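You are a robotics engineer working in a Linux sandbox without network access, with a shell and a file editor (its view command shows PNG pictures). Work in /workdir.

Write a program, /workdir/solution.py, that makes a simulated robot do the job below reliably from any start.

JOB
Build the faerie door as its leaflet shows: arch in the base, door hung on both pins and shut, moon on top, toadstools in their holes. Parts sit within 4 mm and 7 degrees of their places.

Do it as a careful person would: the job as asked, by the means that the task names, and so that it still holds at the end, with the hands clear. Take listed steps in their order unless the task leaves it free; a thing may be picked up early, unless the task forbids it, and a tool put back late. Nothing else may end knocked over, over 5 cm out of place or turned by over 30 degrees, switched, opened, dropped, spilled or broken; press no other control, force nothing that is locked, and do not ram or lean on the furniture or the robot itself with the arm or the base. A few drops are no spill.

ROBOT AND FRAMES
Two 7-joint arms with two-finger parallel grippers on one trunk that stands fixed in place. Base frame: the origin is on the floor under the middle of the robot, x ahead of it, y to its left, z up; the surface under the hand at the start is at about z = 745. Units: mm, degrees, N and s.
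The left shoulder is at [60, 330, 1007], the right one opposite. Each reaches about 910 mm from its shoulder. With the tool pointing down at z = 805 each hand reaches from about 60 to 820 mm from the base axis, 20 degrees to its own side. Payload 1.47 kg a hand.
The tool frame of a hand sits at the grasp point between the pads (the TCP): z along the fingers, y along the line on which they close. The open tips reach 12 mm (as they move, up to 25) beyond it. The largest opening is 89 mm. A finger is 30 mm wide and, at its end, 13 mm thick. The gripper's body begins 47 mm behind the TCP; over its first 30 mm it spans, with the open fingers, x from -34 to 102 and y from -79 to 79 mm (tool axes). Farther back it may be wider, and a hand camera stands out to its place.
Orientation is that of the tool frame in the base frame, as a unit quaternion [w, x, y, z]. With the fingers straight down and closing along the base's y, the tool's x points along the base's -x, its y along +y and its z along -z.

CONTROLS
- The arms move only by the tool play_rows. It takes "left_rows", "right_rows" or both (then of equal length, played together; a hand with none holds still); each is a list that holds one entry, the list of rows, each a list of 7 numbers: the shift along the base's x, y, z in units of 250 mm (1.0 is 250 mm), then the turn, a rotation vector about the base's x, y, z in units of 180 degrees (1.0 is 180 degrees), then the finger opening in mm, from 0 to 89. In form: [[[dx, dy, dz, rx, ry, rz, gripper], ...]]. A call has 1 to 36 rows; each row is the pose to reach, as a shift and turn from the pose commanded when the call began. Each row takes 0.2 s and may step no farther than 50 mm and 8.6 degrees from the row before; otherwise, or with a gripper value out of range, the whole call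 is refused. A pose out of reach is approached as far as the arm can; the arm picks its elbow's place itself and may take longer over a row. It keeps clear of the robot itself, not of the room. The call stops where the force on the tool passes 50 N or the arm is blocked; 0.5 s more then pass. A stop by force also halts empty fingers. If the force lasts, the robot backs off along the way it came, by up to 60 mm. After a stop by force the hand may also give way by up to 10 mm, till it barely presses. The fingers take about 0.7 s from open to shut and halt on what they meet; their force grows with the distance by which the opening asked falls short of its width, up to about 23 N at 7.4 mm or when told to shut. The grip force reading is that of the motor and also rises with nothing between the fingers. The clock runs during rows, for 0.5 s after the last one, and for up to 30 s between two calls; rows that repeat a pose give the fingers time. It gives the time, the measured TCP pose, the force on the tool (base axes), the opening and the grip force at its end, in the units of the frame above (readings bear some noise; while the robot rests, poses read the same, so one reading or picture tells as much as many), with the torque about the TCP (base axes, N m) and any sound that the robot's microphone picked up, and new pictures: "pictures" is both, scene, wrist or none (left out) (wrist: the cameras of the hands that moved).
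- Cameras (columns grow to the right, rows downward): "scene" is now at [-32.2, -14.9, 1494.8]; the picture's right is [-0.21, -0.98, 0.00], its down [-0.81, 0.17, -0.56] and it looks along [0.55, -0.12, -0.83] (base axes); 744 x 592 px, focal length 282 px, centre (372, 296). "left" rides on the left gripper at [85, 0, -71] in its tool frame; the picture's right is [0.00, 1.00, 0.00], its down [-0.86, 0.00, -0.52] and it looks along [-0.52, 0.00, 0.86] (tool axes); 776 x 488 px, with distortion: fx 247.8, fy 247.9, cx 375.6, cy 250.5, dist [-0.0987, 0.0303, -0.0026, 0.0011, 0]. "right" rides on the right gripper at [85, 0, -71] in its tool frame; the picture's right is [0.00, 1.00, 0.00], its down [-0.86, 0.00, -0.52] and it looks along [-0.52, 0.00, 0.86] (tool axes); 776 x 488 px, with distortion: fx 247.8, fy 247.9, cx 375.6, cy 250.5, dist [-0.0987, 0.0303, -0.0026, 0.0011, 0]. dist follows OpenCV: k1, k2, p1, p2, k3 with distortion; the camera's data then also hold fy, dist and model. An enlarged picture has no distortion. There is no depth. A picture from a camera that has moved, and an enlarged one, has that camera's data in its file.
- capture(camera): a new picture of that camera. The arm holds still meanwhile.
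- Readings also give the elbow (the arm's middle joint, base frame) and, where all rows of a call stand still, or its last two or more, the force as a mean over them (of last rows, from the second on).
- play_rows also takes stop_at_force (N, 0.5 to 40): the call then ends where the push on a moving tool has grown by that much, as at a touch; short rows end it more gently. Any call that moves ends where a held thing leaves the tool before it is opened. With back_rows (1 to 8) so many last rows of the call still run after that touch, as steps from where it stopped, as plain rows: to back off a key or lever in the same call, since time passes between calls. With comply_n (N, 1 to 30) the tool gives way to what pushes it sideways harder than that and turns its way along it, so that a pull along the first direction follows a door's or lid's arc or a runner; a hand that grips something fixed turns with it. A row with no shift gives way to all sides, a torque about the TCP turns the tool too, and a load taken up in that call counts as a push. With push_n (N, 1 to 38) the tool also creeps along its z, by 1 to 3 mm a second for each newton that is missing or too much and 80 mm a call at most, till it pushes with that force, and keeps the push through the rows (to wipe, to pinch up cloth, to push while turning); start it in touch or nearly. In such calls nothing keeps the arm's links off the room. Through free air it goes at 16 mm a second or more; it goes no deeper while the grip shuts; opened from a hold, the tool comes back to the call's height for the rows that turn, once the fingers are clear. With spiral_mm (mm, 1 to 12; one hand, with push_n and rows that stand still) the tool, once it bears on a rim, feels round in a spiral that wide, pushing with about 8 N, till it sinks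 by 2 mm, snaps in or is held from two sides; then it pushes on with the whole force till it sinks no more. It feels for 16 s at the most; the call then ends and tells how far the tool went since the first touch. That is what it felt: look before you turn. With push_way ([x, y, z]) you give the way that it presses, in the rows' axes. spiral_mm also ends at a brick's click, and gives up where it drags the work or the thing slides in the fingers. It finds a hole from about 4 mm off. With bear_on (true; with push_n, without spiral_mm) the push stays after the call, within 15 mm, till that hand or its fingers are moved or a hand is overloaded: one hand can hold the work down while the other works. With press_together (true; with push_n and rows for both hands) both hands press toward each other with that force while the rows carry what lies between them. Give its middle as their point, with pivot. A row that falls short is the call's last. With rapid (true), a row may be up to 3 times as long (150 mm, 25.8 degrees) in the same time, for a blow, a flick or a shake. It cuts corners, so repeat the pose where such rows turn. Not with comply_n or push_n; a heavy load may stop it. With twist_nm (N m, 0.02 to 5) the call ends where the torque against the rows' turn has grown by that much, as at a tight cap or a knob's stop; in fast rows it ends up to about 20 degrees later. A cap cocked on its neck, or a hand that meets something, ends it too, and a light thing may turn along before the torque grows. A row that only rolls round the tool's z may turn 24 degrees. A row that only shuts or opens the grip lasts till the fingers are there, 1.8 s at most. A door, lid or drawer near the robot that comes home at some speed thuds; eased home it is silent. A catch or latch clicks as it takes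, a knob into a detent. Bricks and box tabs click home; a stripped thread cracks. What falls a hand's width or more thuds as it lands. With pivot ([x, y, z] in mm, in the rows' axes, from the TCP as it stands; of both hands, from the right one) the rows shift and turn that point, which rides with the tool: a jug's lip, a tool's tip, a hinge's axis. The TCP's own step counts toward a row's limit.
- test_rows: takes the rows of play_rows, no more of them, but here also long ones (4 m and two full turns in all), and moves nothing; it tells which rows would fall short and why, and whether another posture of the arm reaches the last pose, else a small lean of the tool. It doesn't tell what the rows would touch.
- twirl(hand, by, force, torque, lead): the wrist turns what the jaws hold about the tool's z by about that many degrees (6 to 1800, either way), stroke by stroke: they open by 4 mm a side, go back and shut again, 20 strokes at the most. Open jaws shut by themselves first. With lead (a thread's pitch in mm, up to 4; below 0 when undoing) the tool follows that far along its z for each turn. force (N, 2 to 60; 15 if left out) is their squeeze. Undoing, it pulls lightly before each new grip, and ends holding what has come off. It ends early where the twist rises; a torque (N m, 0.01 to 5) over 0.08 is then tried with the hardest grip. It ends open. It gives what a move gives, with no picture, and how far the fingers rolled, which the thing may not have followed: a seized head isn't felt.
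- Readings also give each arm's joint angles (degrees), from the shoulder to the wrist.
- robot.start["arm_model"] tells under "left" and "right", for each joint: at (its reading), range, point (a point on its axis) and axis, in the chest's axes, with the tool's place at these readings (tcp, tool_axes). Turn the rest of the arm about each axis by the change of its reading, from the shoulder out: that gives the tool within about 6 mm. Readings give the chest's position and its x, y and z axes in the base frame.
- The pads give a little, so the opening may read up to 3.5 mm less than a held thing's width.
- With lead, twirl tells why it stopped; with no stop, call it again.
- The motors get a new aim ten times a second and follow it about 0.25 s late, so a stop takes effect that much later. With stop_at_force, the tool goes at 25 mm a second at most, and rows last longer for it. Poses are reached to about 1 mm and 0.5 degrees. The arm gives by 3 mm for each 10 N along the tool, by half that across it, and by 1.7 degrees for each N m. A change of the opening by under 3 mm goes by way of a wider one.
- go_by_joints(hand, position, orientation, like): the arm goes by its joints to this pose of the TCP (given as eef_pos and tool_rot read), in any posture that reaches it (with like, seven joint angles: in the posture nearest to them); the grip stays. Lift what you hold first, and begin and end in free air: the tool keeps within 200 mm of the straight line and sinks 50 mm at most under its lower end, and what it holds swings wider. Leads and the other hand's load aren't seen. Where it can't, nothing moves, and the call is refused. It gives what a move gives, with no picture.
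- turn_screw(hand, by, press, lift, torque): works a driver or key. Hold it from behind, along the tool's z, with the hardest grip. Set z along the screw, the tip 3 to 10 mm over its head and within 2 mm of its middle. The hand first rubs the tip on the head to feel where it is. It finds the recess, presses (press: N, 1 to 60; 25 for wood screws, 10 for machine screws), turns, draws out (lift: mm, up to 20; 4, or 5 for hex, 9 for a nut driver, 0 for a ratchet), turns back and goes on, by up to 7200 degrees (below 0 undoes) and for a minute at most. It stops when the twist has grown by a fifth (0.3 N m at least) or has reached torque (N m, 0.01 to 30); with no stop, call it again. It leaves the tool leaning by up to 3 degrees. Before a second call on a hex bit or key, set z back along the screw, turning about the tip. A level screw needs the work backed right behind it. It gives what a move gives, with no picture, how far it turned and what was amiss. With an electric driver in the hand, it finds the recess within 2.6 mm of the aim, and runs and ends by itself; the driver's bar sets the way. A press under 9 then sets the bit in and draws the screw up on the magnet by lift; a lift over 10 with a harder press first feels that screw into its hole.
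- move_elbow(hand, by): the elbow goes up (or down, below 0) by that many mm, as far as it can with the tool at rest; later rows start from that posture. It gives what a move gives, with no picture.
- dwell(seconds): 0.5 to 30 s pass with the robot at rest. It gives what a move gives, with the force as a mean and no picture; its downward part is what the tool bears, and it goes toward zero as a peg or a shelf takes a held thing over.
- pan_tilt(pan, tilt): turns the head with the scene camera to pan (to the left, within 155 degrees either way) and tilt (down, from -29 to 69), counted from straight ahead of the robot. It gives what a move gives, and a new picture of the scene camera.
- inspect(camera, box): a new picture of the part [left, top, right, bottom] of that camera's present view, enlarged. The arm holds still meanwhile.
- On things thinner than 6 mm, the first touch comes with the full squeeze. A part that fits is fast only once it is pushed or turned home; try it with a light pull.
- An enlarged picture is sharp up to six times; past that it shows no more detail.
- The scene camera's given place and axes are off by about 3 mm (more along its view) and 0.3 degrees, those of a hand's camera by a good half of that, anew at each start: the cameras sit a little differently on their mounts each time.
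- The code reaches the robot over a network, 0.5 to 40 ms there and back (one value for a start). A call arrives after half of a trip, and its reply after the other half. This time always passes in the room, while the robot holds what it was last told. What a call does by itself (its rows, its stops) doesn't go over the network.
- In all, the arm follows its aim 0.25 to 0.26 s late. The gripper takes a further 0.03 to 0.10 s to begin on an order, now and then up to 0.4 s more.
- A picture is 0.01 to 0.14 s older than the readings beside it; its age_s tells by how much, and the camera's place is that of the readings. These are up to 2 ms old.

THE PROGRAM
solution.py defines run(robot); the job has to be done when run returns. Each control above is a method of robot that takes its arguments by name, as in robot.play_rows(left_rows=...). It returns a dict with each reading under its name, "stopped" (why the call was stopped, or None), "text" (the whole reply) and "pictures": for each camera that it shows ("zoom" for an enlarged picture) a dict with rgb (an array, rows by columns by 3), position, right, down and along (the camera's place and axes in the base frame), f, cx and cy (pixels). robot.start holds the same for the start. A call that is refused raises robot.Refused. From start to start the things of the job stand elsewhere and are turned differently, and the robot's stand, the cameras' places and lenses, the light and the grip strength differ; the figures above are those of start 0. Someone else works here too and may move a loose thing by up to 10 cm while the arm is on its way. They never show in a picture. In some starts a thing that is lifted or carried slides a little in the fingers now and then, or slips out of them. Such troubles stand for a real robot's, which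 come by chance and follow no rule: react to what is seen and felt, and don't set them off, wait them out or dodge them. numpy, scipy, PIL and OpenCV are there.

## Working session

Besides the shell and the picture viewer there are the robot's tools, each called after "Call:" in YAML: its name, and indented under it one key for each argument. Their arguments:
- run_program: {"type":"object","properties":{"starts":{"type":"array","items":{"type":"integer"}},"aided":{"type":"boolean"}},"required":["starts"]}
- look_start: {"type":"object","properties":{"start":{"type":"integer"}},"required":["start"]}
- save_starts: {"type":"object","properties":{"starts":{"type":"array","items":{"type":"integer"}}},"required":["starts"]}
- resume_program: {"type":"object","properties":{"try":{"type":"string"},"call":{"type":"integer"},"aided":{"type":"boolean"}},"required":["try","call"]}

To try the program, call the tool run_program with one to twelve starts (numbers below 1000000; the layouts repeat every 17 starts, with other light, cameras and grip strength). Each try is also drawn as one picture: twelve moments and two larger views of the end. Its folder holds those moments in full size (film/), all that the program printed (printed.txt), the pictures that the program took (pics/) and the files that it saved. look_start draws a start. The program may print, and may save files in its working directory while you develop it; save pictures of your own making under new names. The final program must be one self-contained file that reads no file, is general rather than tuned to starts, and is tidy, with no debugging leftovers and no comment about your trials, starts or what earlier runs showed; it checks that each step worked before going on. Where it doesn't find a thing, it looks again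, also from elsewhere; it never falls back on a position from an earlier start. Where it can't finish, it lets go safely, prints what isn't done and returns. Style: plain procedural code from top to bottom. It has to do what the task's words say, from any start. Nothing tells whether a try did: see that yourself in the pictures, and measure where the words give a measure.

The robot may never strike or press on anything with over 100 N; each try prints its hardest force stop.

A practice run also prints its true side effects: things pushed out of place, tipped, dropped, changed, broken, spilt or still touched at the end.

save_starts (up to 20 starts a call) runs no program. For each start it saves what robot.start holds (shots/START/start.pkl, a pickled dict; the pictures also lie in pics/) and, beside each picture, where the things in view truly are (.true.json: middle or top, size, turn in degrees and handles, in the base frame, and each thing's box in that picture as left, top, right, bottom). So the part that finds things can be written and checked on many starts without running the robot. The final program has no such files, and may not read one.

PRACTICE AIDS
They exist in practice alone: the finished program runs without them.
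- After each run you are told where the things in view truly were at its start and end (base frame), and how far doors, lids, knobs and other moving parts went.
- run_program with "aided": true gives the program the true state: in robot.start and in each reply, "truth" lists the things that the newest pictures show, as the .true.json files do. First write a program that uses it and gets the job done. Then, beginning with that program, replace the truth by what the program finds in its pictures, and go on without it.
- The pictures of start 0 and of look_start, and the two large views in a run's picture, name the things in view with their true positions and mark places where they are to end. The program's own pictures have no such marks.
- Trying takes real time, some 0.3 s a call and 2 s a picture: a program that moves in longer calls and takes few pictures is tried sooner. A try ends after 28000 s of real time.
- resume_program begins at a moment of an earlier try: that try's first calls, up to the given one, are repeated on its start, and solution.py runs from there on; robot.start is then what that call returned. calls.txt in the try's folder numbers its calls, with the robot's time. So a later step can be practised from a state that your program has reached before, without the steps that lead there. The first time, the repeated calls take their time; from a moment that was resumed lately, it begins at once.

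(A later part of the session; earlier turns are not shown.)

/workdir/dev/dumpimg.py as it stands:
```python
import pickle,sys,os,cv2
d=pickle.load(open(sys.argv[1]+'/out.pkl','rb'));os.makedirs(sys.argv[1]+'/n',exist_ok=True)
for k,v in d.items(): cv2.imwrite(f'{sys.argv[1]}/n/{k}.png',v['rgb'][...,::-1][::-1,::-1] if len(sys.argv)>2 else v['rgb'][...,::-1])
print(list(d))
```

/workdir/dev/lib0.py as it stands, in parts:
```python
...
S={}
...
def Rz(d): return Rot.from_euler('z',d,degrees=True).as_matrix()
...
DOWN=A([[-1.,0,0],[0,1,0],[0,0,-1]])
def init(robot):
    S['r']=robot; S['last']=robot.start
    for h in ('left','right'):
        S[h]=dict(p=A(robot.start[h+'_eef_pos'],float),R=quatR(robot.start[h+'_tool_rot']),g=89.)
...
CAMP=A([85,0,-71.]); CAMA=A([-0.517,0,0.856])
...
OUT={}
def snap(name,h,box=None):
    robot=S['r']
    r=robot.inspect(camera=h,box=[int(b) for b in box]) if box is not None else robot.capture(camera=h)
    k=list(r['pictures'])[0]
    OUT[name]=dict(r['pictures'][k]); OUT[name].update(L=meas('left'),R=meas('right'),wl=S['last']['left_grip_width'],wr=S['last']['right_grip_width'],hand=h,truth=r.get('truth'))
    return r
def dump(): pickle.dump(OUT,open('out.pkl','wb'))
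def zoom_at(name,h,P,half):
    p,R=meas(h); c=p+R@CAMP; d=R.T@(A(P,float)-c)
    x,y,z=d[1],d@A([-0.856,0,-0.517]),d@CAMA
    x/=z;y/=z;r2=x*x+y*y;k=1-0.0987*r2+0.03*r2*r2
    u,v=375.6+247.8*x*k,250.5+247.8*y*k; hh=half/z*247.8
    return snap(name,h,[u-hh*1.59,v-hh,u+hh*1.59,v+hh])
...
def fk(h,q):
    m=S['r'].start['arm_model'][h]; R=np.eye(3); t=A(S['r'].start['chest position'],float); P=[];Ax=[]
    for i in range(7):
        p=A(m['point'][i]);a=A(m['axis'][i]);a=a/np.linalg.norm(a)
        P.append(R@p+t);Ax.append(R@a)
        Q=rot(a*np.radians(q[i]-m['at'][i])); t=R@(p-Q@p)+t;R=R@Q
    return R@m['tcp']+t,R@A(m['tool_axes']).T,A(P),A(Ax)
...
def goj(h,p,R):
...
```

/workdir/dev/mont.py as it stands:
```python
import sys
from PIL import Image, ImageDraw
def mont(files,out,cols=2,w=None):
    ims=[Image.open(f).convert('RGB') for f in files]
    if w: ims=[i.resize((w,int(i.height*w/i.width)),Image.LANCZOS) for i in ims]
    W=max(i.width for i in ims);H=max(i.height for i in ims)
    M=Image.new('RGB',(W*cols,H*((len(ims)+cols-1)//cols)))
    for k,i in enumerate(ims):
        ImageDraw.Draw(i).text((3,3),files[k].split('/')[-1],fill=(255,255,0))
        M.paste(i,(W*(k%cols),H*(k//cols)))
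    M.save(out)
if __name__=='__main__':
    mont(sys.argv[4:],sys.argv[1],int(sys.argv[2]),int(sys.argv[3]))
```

```bash
cd /workdir; for s in 3 14; do grep -E "LOST|stopped" runs/005_start$s/printed.txt | cut -c1-170; awk '{for(i=1;i<NF;i++) if($i=="w") printf "%s ",$(i+1)}' runs/005_start$s/printed.txt; echo; python3 dev/dumpimg.py runs/005_start$s flip >/dev/null; done; cd runs/005_start3/n; python3 ../../../dev/mont.py /tmp/a.png 3 0 arch_180_0.png arch_135_0.png arch_90_0.png arch_180_1.png arch_135_1.png arch_90_1.png arch_180_2.png arch_90_2.png arch_own.png
```

```text
left to [326. -48. 827.] err [  5.1 -10.4 102.8] 8.29 F [-0.8, 0.6, -3.0] w 74.7 stopped in row 7 (right hand): the force on the tool passed its limit at 59 N (the readin
LOST red
left to [311.  36. 813.] err [ 0.2  0.2 -0.1] 0.35 F [-0.1, 0.4, -0.3] w 35.7 stopped in row 5 (left hand): the force on the tool changed by as much as was asked; the com
left to [235. -71. 793.] err [0.4 0.3 0.5] 0.26 F [0.1, 0.2, 0.4] w 11.1 stopped in row 5 (left hand): the force on the tool changed by as much as was asked; the commande
88.5 50.0 50.0 16.2 16.2 16.2 16.2 16.2 16.2 16.2 16.2 16.2 16.2 16.2 16.2 49.5 49.5 49.5 45.0 45.0 6.0 6.0 6.0 6.0 6.0 6.0 6.0 6.0 6.0 6.0 6.0 6.0 44.7 44.7 44.7 74.7 74.7 0.1 0.1 0.1 0.1 60.2 60.4 35.7 35.7 35.7 35.7 35.7 35.7 35.7 35.7 60.0 60.0 60.0 40.1 40.1 11.1 11.1 11.1 11.1 11.1 11.1 11.1 11.1 11.1 11.1 39.2 39.2 
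left to [485.  90. 900.] err [0.8 0.  3.1] 0.16 F [0.6, 0.7, 0.8] w 16.0 stopped in row 5 (left hand): the force on the tool changed by as much as was asked; the commande
left to [376.  91. 865.] err [-0.4  0.  11.6] 0.26 F [-0.3, -0.4, 2.0] w 5.9 stopped in row 5 (left hand): the force on the tool changed by as much as was asked; the comm
LOST red
left to [251. -76. 793.] err [0.2 0.6 1.4] 0.52 F [0.8, -0.2, 0.1] w 10.7 stopped in row 5 (left hand): the force on the tool changed by as much as was asked; the command
88.9 49.9 49.9 16.0 16.0 16.0 16.0 16.0 16.0 16.0 16.0 16.0 16.0 16.0 16.0 49.5 49.5 49.5 44.7 44.7 5.9 5.9 5.9 5.9 5.9 5.9 5.9 5.9 5.9 5.9 5.9 5.9 45.2 45.2 45.2 73.5 74.6 0.0 0.0 0.0 0.0 60.4 60.4 35.8 35.8 35.8 35.8 35.8 35.8 35.8 35.8 59.9 59.9 59.9 40.0 40.0 10.7 10.7 10.7 10.7 10.7 10.7 10.7 10.7 10.7 10.7 39.3 39.6 
```

View /tmp/a.png

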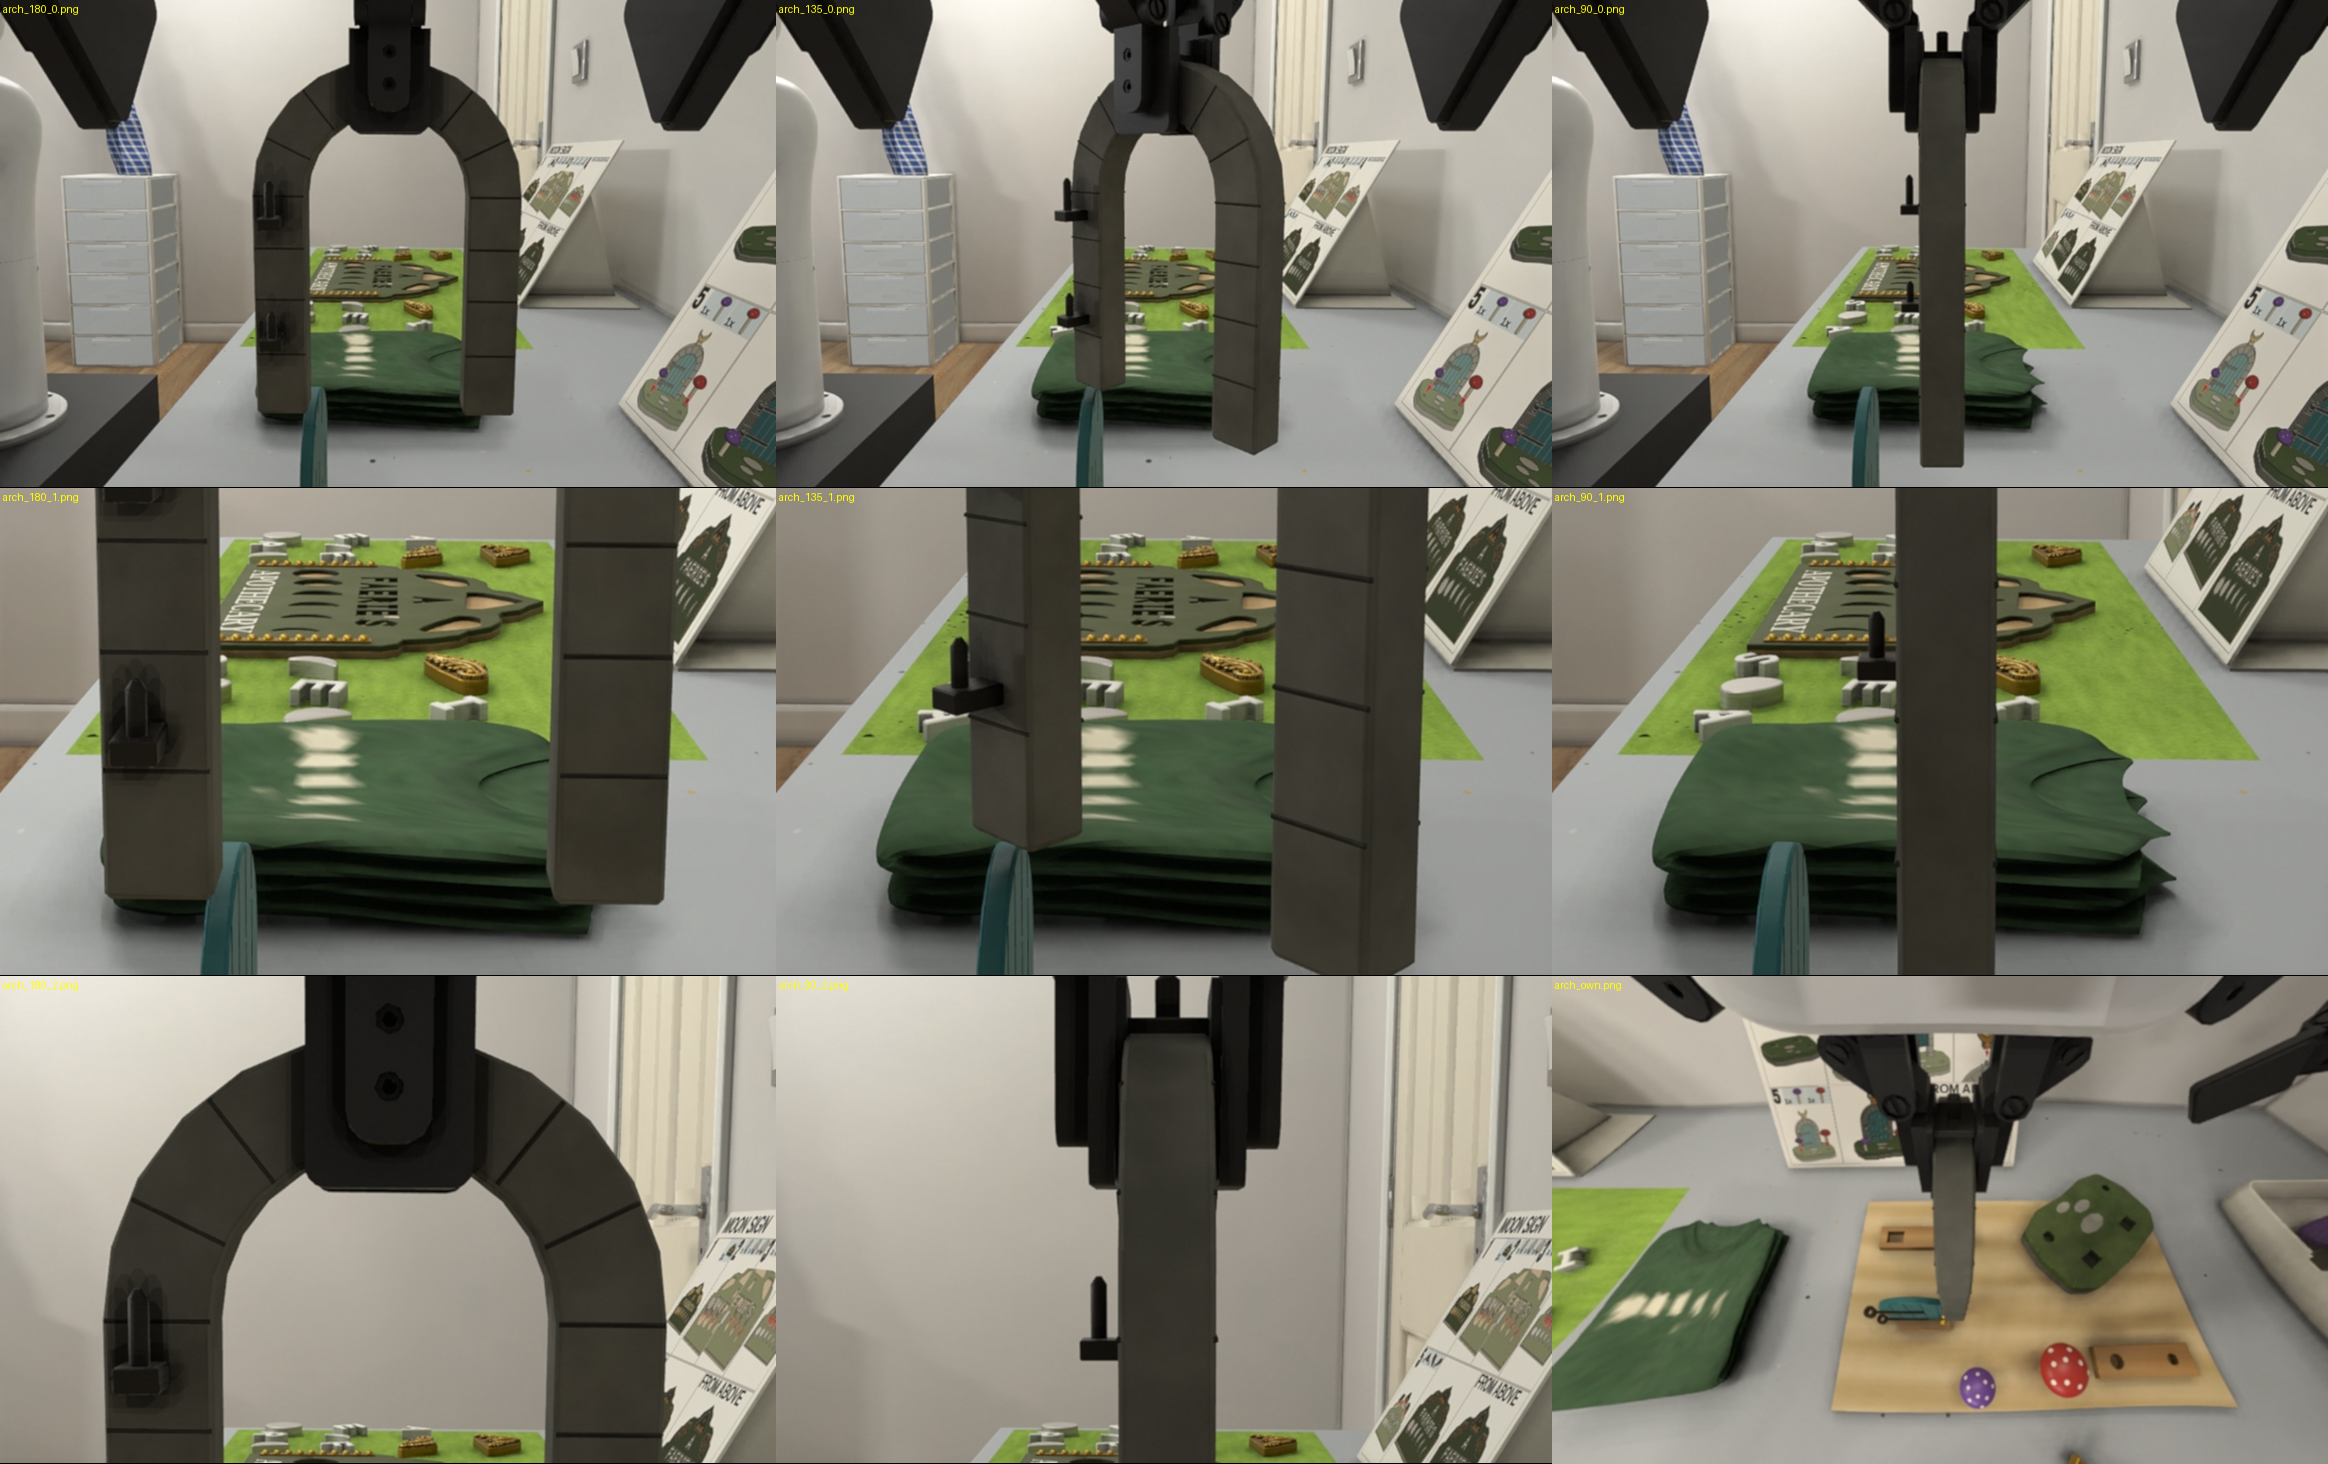

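```bash
cd /workdir/runs/005_start3/n; python3 ../../../dev/mont.py /tmp/a.png 3 660 door_180_0.png door_135_0.png door_90_0.png door_0_0.png purple_90_0.png topper_180_0.png topper_135_0.png topper_90_0.png topper_own.png door_own.png purple_own.png ../../005_start14/film/08*.png; grep -B4 "LOST red" ../../005_start14/printed.txt | cut -c1-120
```

```text
left to [ 503.  -50. 1000.] err [ 0.   4.1 -1.3] 0.16 F [-2.9, 10.1, 1.0] w 73.5 None [34.4, 21.2, 7.3, 84.2, -2.6, 74.8
left to [503. -50. 827.] err [ 3.4 -0.4 35.5] 1.26 F [2.6, 3.3, 2.1] w 74.6 None [33.7, 28.3, 7.6, 96.7, -2.9, 55.1, 8.4
left to [506.4 -50.4 862.5] err [-0.4  0.  -0.3] 0.0 F [2.9, 2.8, 1.8] w 0.0 None [33.7, 28.3, 7.6, 96.7, -3.0, 55.1, 8.
left to [503. -50. 990.] err [-2.6  1.1 -1.7] 1.19 F [0.3, 0.2, -0.1] w 0.0 None [34.1, 21.3, 8.2, 85.9, -3.0, 72.9, 8.6
LOST red
```

View /tmp/a.png

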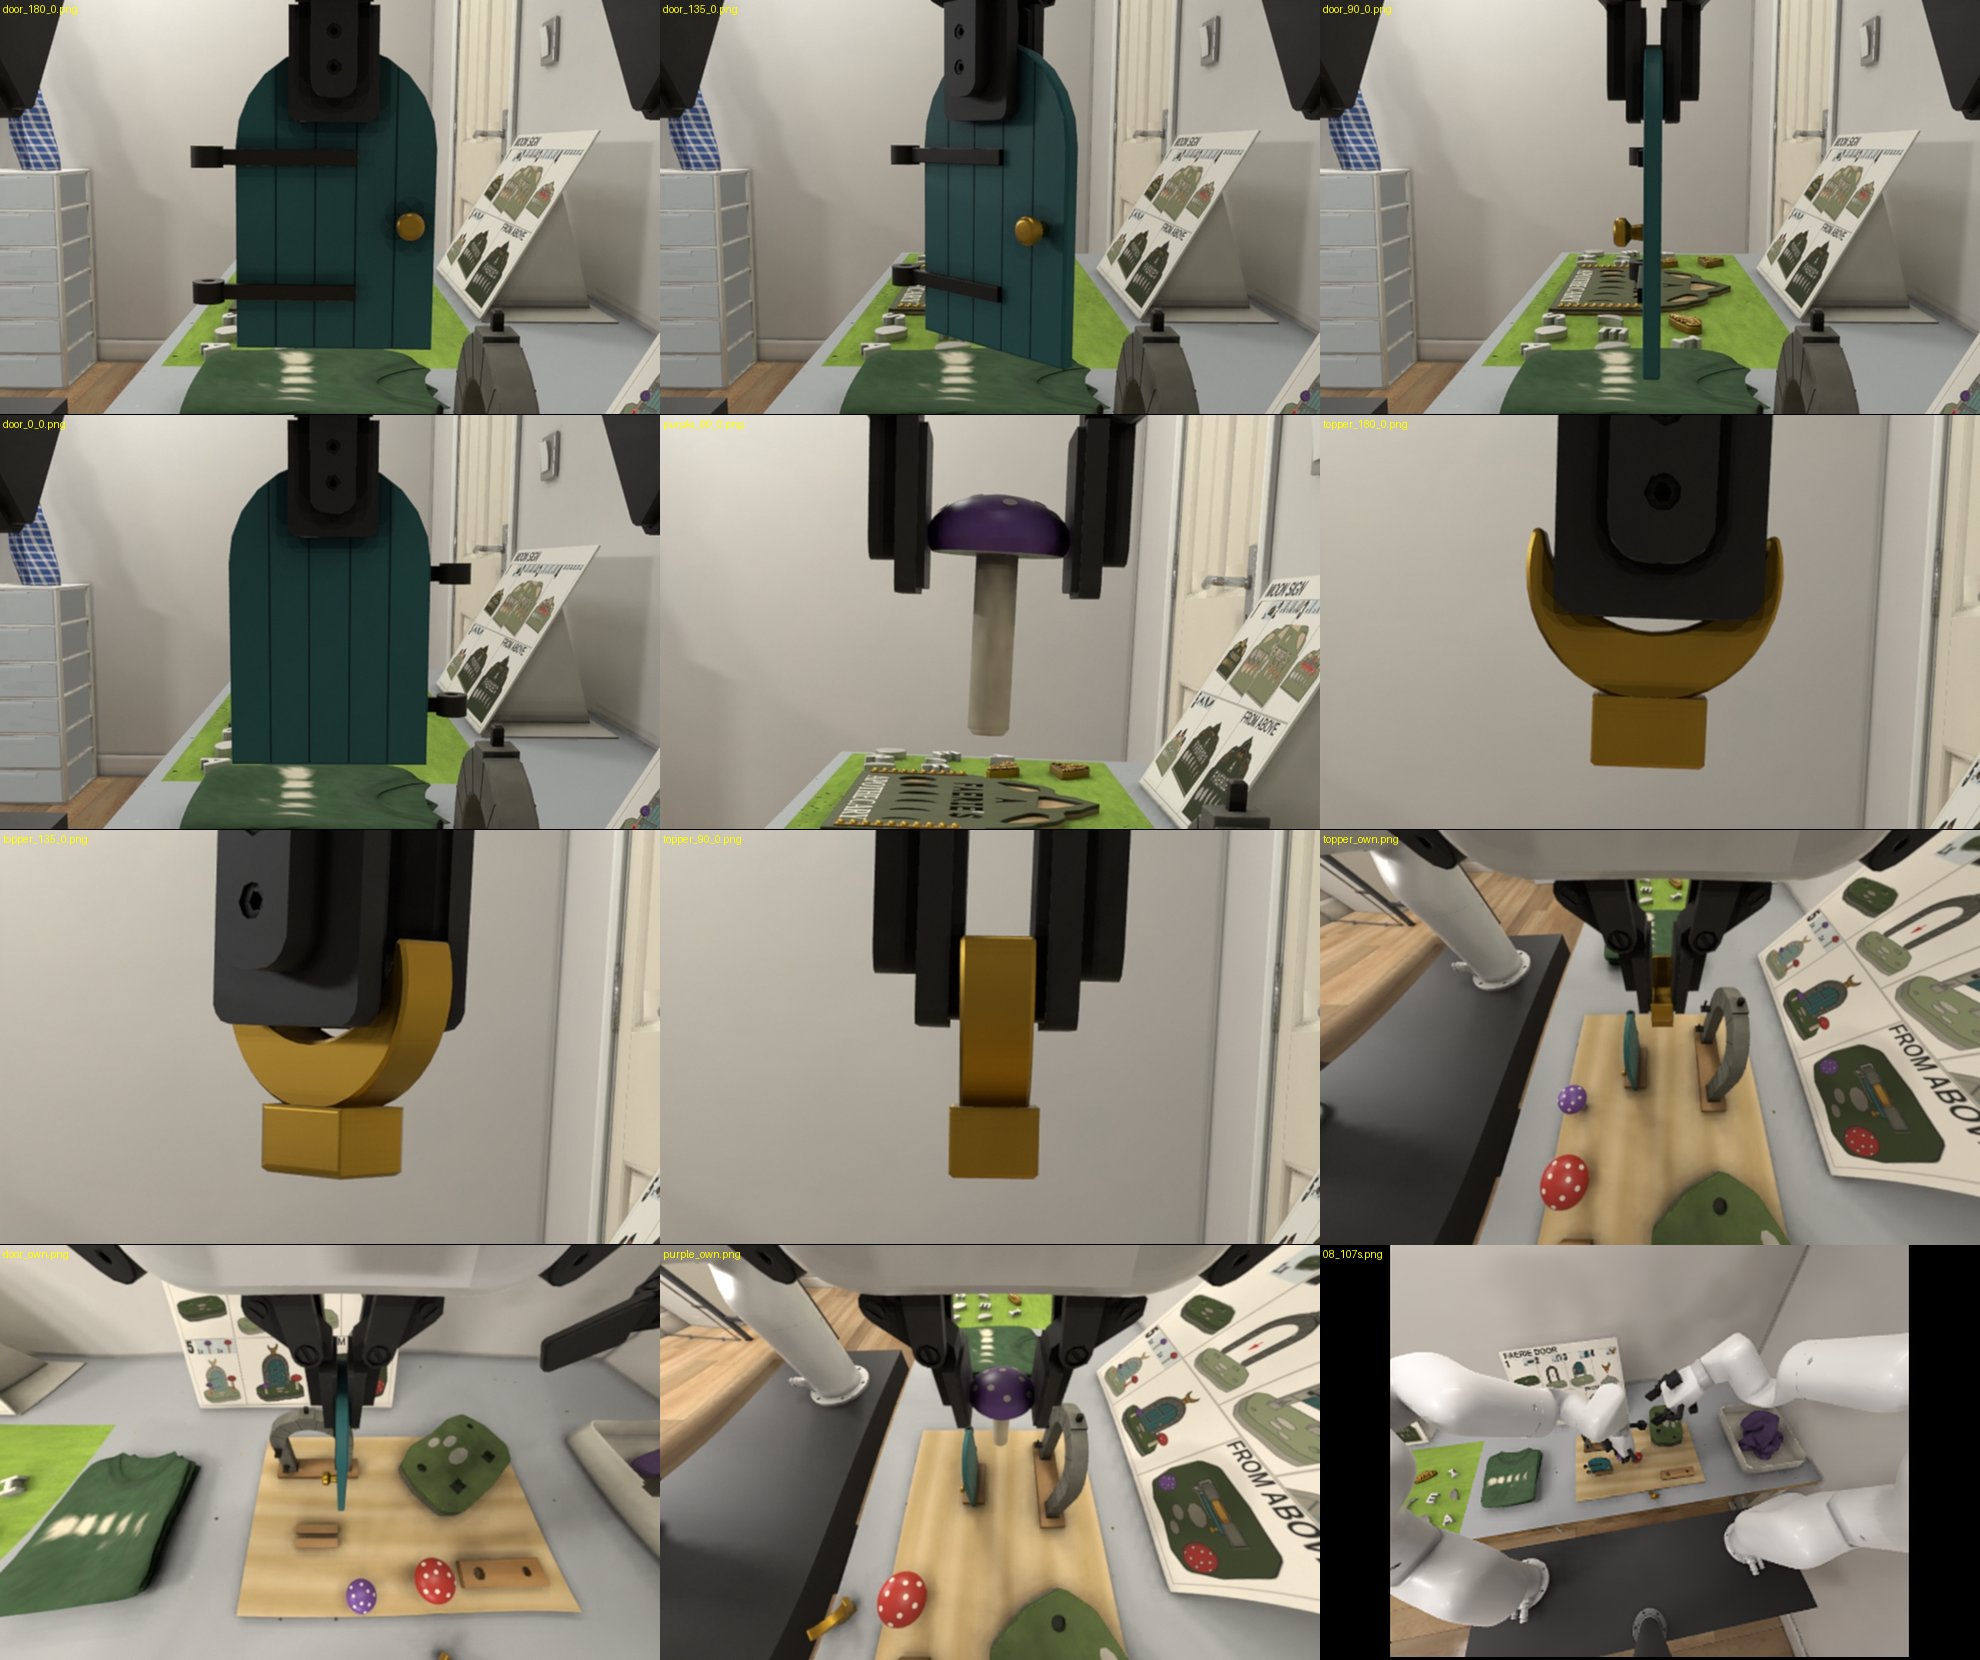

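```bash
cd /workdir; cat > dev/rect.py <<'E'
import pickle,numpy as np,cv2
A=np.array
def rect(pic,O,U,V,ur,vr,s=6,grid=10,gain=1):
    u=np.arange(ur[0],ur[1],1/s);v=np.arange(vr[1],vr[0],-1/s)
    X=O+u[None,:,None]*U+v[:,None,None]*V-pic['position']
    z=X@pic['along'];px=pic['f']*(X@pic['right'])/z+pic['cx']-.5;py=pic['f']*(X@pic['down'])/z+pic['cy']-.5
    im=cv2.remap(pic['rgb'],px.astype('f4'),py.astype('f4'),cv2.INTER_CUBIC)[...,::-1]
    im=(255*(im/255.)**(1/gain)).astype('u1').copy()
    ov=im.copy()
    for a in range(int(np.ceil(ur[0]/grid))*grid,int(ur[1]),grid):
        x=int((a-ur[0])*s);cv2.line(ov,(x,0),(x,9999),(0,0,255),1);cv2.putText(im,str(a),(x+1,10),0,.35,(0,255,255))
    for a in range(int(np.ceil(vr[0]/grid))*grid,int(vr[1]),grid):
        y=int((vr[1]-a)*s);cv2.line(ov,(0,y),(9999,y),(0,0,255),1);cv2.putText(im,str(a),(0,y-1),0,.35,(0,255,255))
    return cv2.addWeighted(im,.75,ov,.25,0)
def row(ims):
    H=max(i.shape[0] for i in ims)
    return np.hstack([np.pad(i,((0,H-i.shape[0]),(0,4),(0,0))) for i in ims])
if __name__=='__main__':
    d=pickle.load(open('runs/005_start3/out.pkl','rb'))
    def tv(k,off,ur,vr,s,side=False,z0=0,gain=1.6):
        p,R=d[k]['L']
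        U=R[:,0] if not side else R[:,1]; N=R[:,1] if not side else R[:,0]
        if U[0]<0: U=-U
        if N[1]<0: N=-N
        return rect(d[k],p+N*off+R[:,2]*z0,U,-R[:,2],ur,vr,s,gain=gain)
    a=row([tv('arch_180_0',-8,(-62,62),(-5,168),6,z0=146),tv('arch_90_0',45,(-25,15),(-5,168),6,True,146),tv('door_180_0',-3,(-62,45),(-5,120),8,z0=111)])
    cv2.imwrite('/tmp/a.png',a)
    b=row([tv('topper_180_0',-5.5,(-25,25),(-5,42),12,z0=48),tv('purple_90_0',0,(-25,25),(-5,65),8,True,59),rect(d['fingside'] if 0 else pickle.load(open('runs/004_start1/out.pkl','rb'))['fingside'],A([420.,60,950]),A([1.,0,0]),A([0,0,1.]),(-70,115),(-30,120),4)])
    cv2.imwrite('/tmp/b.png',b)
E
python3 dev/rect.py
```

```text
(no output)
```

View /tmp/a.png

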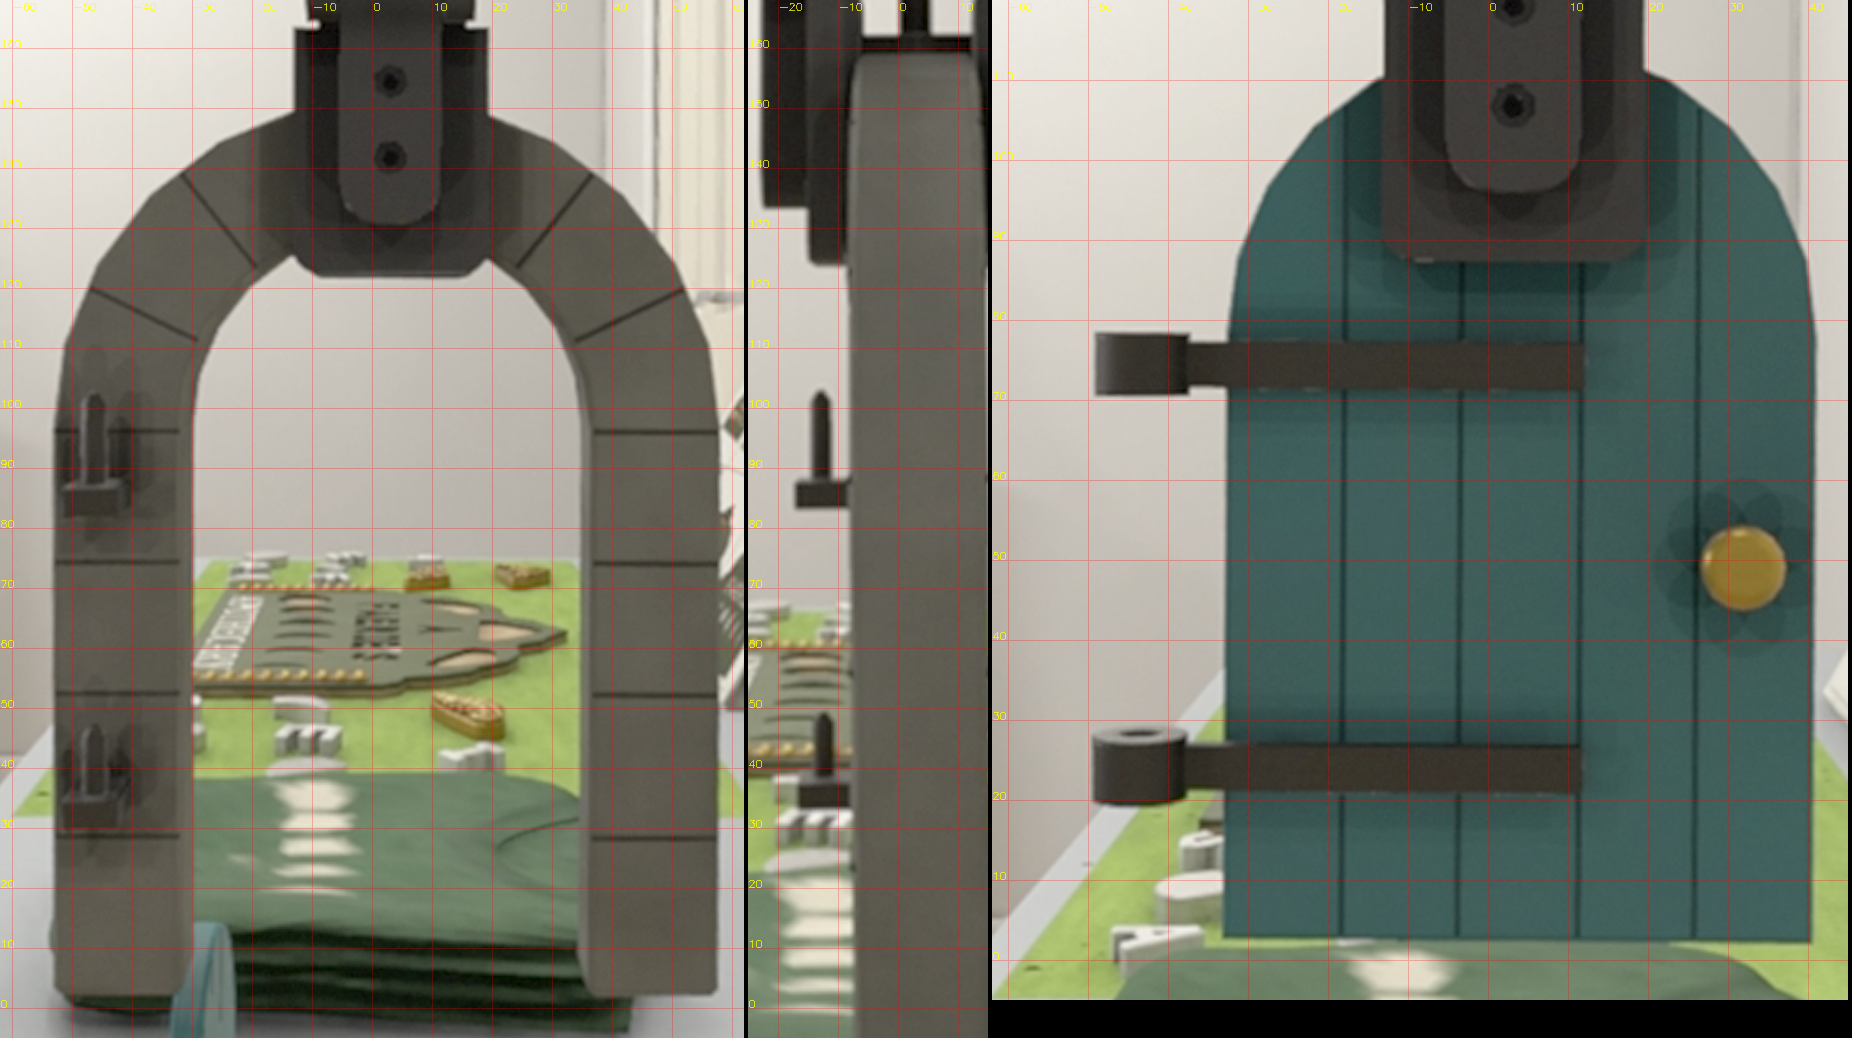

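View /tmp/b.png

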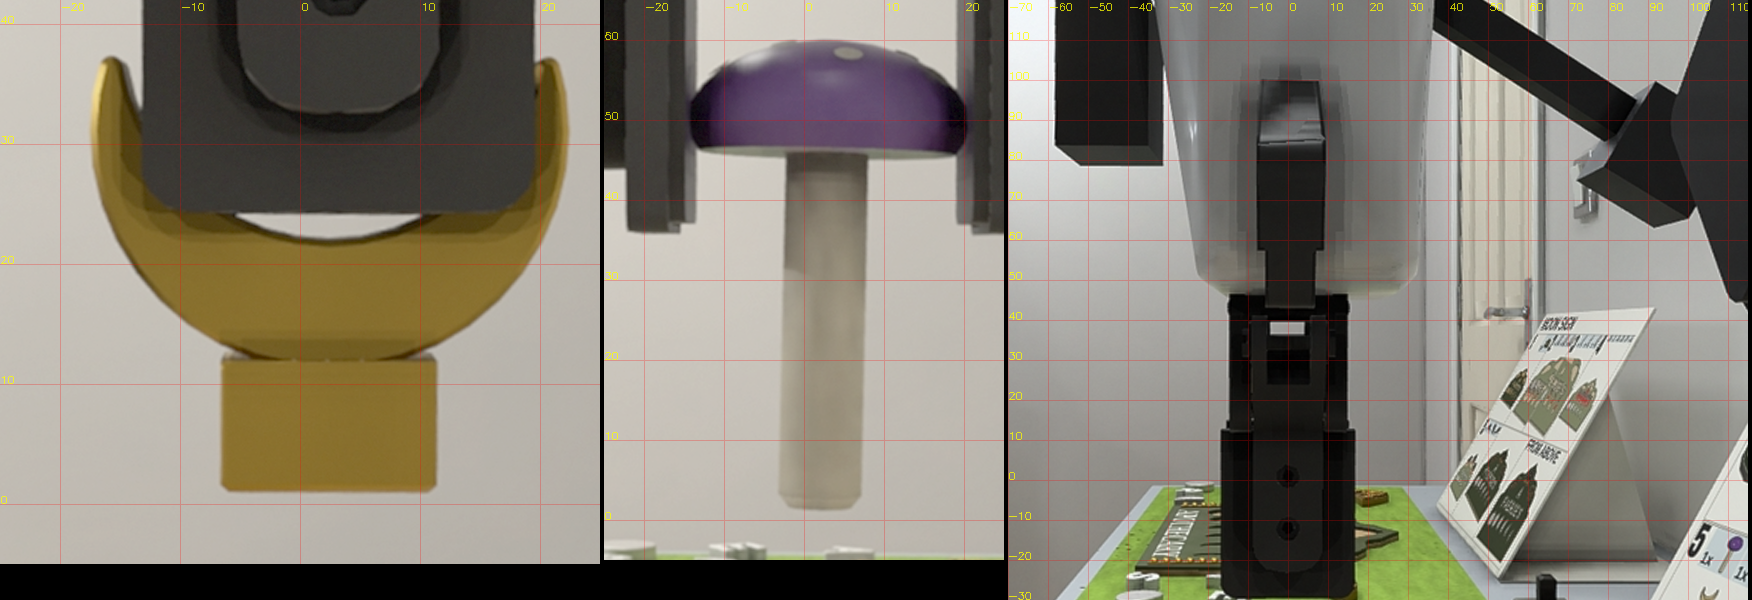

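```bash
cd /workdir; cat > dev/e3.py <<'E'
def view(name,h,P,yaw,dist,half):
    R=Rz(yaw)@DOWN; a=R@CAMA
    goj(h,A(P)-a*dist-R@CAMP,R)
    zoom_at(name,h,P,half)
def run(robot):
    init(robot)
    goj('right',[280,-370,1120],Rz(-90)@DOWN)
    goj('left',[280,400,1120],Rz(90)@DOWN)
    r=snap('scene','scene')
    T={t['name'].split()[-1] if 'toad' not in t['name'] else t['name'].split()[0]:t for t in r['truth']}
    print(T.keys())
    B=A(T['board']['centre'])
    p=OUT['scene'];d=B+[40,-20,20]-p['position'];u=p['f']*(d@p['right'])/(d@p['along'])+p['cx'];v=p['f']*(d@p['down'])/(d@p['along'])+p['cy']
    snap('scenez','scene',[u-160,v-127,u+160,v+127])
    snap('scenez2','scene',[u-130,v-130,u+20,v-10])
    for yaw in (10,90,180):
        view(f'L{yaw}','left',B+[0,80,0],yaw,400,230)
        snap(f'Lw{yaw}','left')
    view('Larch0','left',T['arch']['centre'],20,250,110)
    view('Larch1','left',T['arch']['centre'],120,250,110)
    view('Ldoor0','left',T['door']['centre'],-10,280,80)
    view('Ldoor1','left',T['door']['centre'],100,280,80)
    goj('left',[280,400,1120],Rz(90)@DOWN)
    for yaw in (-10,-90,-180):
        view(f'R{yaw}','right',B+[0,-80,0],yaw,400,230)
    for yaw in (-10,-120,-240):
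        view(f'Rbase{yaw}','right',T['base']['centre'],yaw,280,100)
    for n in ('topper','red','purple'):
        if n in T:
            for yaw in (-10,-100,-190):
                view(f'R{n}{yaw}','right',T[n]['centre'],yaw,290,60)
    dump()
E
cat dev/lib0.py dev/e3.py > solution.py
```

```text
(no output)
```

Call:
run_program:
  starts: [5,6,15]
  aided: true

```text
start 5: the program crashed; ended at 5 s after 3 calls; force stops 0; side effects: none; picture: runs/006_start5/film.png
truly, at the start (base frame, mm): mossy base middle [509.0, -199.0, 768.0], turned -44.0 degrees; stone arch middle [489.0, 83.0, 835.0], turned -90.0 degrees; teal faerie door middle [380.0, 91.0, 810.0], turned -90.0 degrees; gold moon topper middle [338.0, -303.0, 752.0], turned -138.0 degrees; red toadstool middle [261.0, 58.0, 783.0], turned -77.0 degrees; purple toadstool middle [442.0, -33.0, 783.0], turned -170.0 degrees; purple t-shirt middle [431.0, -538.0, 783.0]; laundry tray middle [427.0, -530.0, 772.0], turned -90.0 degrees; faerie door project board middle [424.0, -47.0, 755.0], turned -90.0 degrees; door leaflet middle [693.0, 227.0, 878.0], turned -88.0 degrees; folded green t-shirt middle [407.0, 405.0, 776.0], turned -89.0 degrees
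truly, at the end (base frame, mm): mossy base middle [509.0, -199.0, 768.0], turned -44.0 degrees; stone arch middle [489.0, 83.0, 835.0], turned -90.0 degrees; teal faerie door middle [380.0, 91.0, 810.0], turned -90.0 degrees; gold moon topper middle [338.0, -303.0, 752.0], turned -138.0 degrees; red toadstool middle [261.0, 58.0, 783.0], turned -77.0 degrees; purple toadstool middle [442.0, -33.0, 783.0], turned -170.0 degrees; folded green t-shirt middle [407.0, 405.0, 776.0], turned -89.0 degrees; folded green t-shirt middle [417.0, 410.0, 755.0], turned -91.0 degrees; purple t-shirt middle [431.0, -538.0, 783.0]; sign letter a middle [287.0, 597.0, 751.0], turned -70.0 degrees; laundry tray middle [427.0, -530.0, 772.0], turned -90.0 degrees; half moon middle [372.0, 603.0, 751.0], turned -65.0 degrees
goj right [ -8.9 -47.6  -0.7 129.8  -0.5  97.9 -99.5] 0.0 -> [-9.2, -47.9, -0.6, 129.9, -0.4, 97.8, -99.8] [-0.5  0.   0. ] None 2.9
goj left [ -16.3  -46.2   -0.7  129.1   -0.5   97.1 -106.9] 0.0 -> [-14.3, -46.5, -1.9, 129.3, -1.3, 97.0, -105.5] [-0.3  0.1 -0.2] None 4.8
dict_keys(['base', 'arch', 'door', 'topper', 'red', 'purple', 't-shirt', 'a', 'tray', 'moon'])
Traceback (most recent call last):
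  File "solution.py", line 97, in run
    B=A(T['board']['centre'])
        ~^^^^^^^^^
KeyError: 'board'

start 6: the program crashed; ended at 5 s after 3 calls; force stops 0; side effects: none; picture: runs/006_start6/film.png
truly, at the start (base frame, mm): mossy base middle [626.0, -206.0, 768.0], turned -68.0 degrees; stone arch middle [580.0, 40.0, 835.0], turned -90.0 degrees; teal faerie door middle [472.0, 48.0, 810.0], turned -90.0 degrees; gold moon topper middle [341.0, -272.0, 760.0], turned -156.0 degrees; red toadstool middle [379.0, -313.0, 766.0], turned -175.0 degrees; purple toadstool middle [338.0, -204.0, 774.0], turned 13.0 degrees; faerie door project board middle [517.0, -90.0, 755.0], turned -90.0 degrees; folded green t-shirt middle [507.0, 356.0, 776.0], turned -89.0 degrees
truly, at the end (base frame, mm): mossy base middle [626.0, -206.0, 768.0], turned -68.0 degrees; stone arch middle [580.0, 40.0, 835.0], turned -90.0 degrees; teal faerie door middle [472.0, 48.0, 810.0], turned -90.0 degrees; gold moon topper middle [341.0, -272.0, 760.0], turned -156.0 degrees; red toadstool middle [379.0, -313.0, 766.0], turned -175.0 degrees; purple toadstool middle [338.0, -204.0, 774.0], turned 13.0 degrees; sign letter a middle [387.0, 547.0, 751.0], turned -70.0 degrees; folded green t-shirt middle [507.0, 356.0, 776.0], turned -89.0 degrees; folded green t-shirt middle [517.0, 360.0, 755.0], turned -91.0 degrees; half moon middle [472.0, 553.0, 751.0], turned -65.0 degrees; gibbous moon middle [392.0, 620.0, 751.0], turned -50.0 degrees
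goj right [ -8.9 -47.6  -0.7 129.8  -0.5  97.9 -99.5] 0.0 -> [-9.8, -47.6, -0.2, 129.7, -0.2, 98.0, -99.8] [-0.3  0.3  0.2] None 3.2
goj left [ -16.3  -46.3   -0.7  129.1   -0.5   97.1 -106.9] 0.0 -> [-14.2, -46.3, -1.9, 129.1, -1.3, 97.2, -105.7] [-0.3 -0.1  0.1] None 5.0
dict_keys(['base', 'arch', 'door', 'topper', 'red', 'purple', 'a', 't-shirt', 'moon'])
Traceback (most recent call last):
  File "solution.py", line 97, in run
    B=A(T['board']['centre'])
        ~^^^^^^^^^
KeyError: 'board'

start 15: the program crashed; ended at 4 s after 3 calls; force stops 0; side effects: none; picture: runs/006_start15/film.png
truly, at the start (base frame, mm): mossy base middle [489.0, -66.0, 768.0], turned -154.0 degrees; stone arch middle [488.0, 109.0, 835.0], turned -91.0 degrees; teal faerie door middle [380.0, 118.0, 810.0], turned -91.0 degrees; gold moon topper middle [262.0, 51.0, 763.0], turned 141.0 degrees; red toadstool middle [604.0, 148.0, 762.0], turned 98.0 degrees; purple toadstool middle [234.0, -173.0, 774.0], turned -16.0 degrees; faerie door project board middle [422.0, -20.0, 755.0], turned -91.0 degrees; folded green t-shirt middle [407.0, 455.0, 776.0], turned -89.0 degrees; folded green t-shirt middle [417.0, 460.0, 755.0], turned -91.0 degrees; door leaflet middle [738.0, 209.0, 878.0], turned -89.0 degrees; purple t-shirt middle [431.0, -488.0, 783.0]; laundry tray middle [427.0, -480.0, 772.0], turned -90.0 degrees
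truly, at the end (base frame, mm): mossy base middle [489.0, -66.0, 768.0], turned -154.0 degrees; stone arch middle [488.0, 109.0, 835.0], turned -91.0 degrees; teal faerie door middle [380.0, 118.0, 810.0], turned -91.0 degrees; gold moon topper middle [262.0, 51.0, 763.0], turned 141.0 degrees; red toadstool middle [604.0, 148.0, 762.0], turned 98.0 degrees; purple toadstool middle [234.0, -173.0, 774.0], turned -16.0 degrees; folded green t-shirt middle [407.0, 455.0, 776.0], turned -89.0 degrees; purple t-shirt middle [431.0, -488.0, 783.0]; folded green t-shirt middle [417.0, 460.0, 755.0], turned -91.0 degrees; laundry tray middle [427.0, -480.0, 772.0], turned -90.0 degrees; sign letter a middle [287.0, 647.0, 751.0], turned -70.0 degrees
goj right [ -8.9 -47.6  -0.7 129.8  -0.5  97.9 -99.5] 0.0 -> [-9.8, -48.0, -0.2, 130.0, -0.2, 97.7, -99.7] [-0.5  0.4 -0.1] None 2.5
goj left [ -16.3  -46.3   -0.7  129.2   -0.5   97.1 -106.9] 0.0 -> [-13.6, -46.6, -2.3, 129.4, -1.6, 96.9, -105.3] [-0.3  0.6 -0.3] None 4.3
dict_keys(['base', 'arch', 'door', 'topper', 'red', 'purple', 't-shirt', 'tray', 'a'])
Traceback (most recent call last):
  File "solution.py", line 97, in run
    B=A(T['board']['centre'])
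        ~^^^^^^^^^
KeyError: 'board'
```

```bash
cd /workdir; python3 - <<'E'
s=open('dev/e3.py').read()
s=s.replace("for t in r['truth']}","for t in robot.start['truth']+r['truth']}")
s=s.replace("    goj(h,A(P)-a*dist-R@CAMP,R)\n","    try: goj(h,A(P)-a*dist-R@CAMP,R)\n    except S['r'].Refused as e: print('REF',name,str(e)[:200]); return\n")
open('dev/e3.py','w').write(s)
E
cat dev/lib0.py dev/e3.py > solution.py
```

```text
(no output)
```

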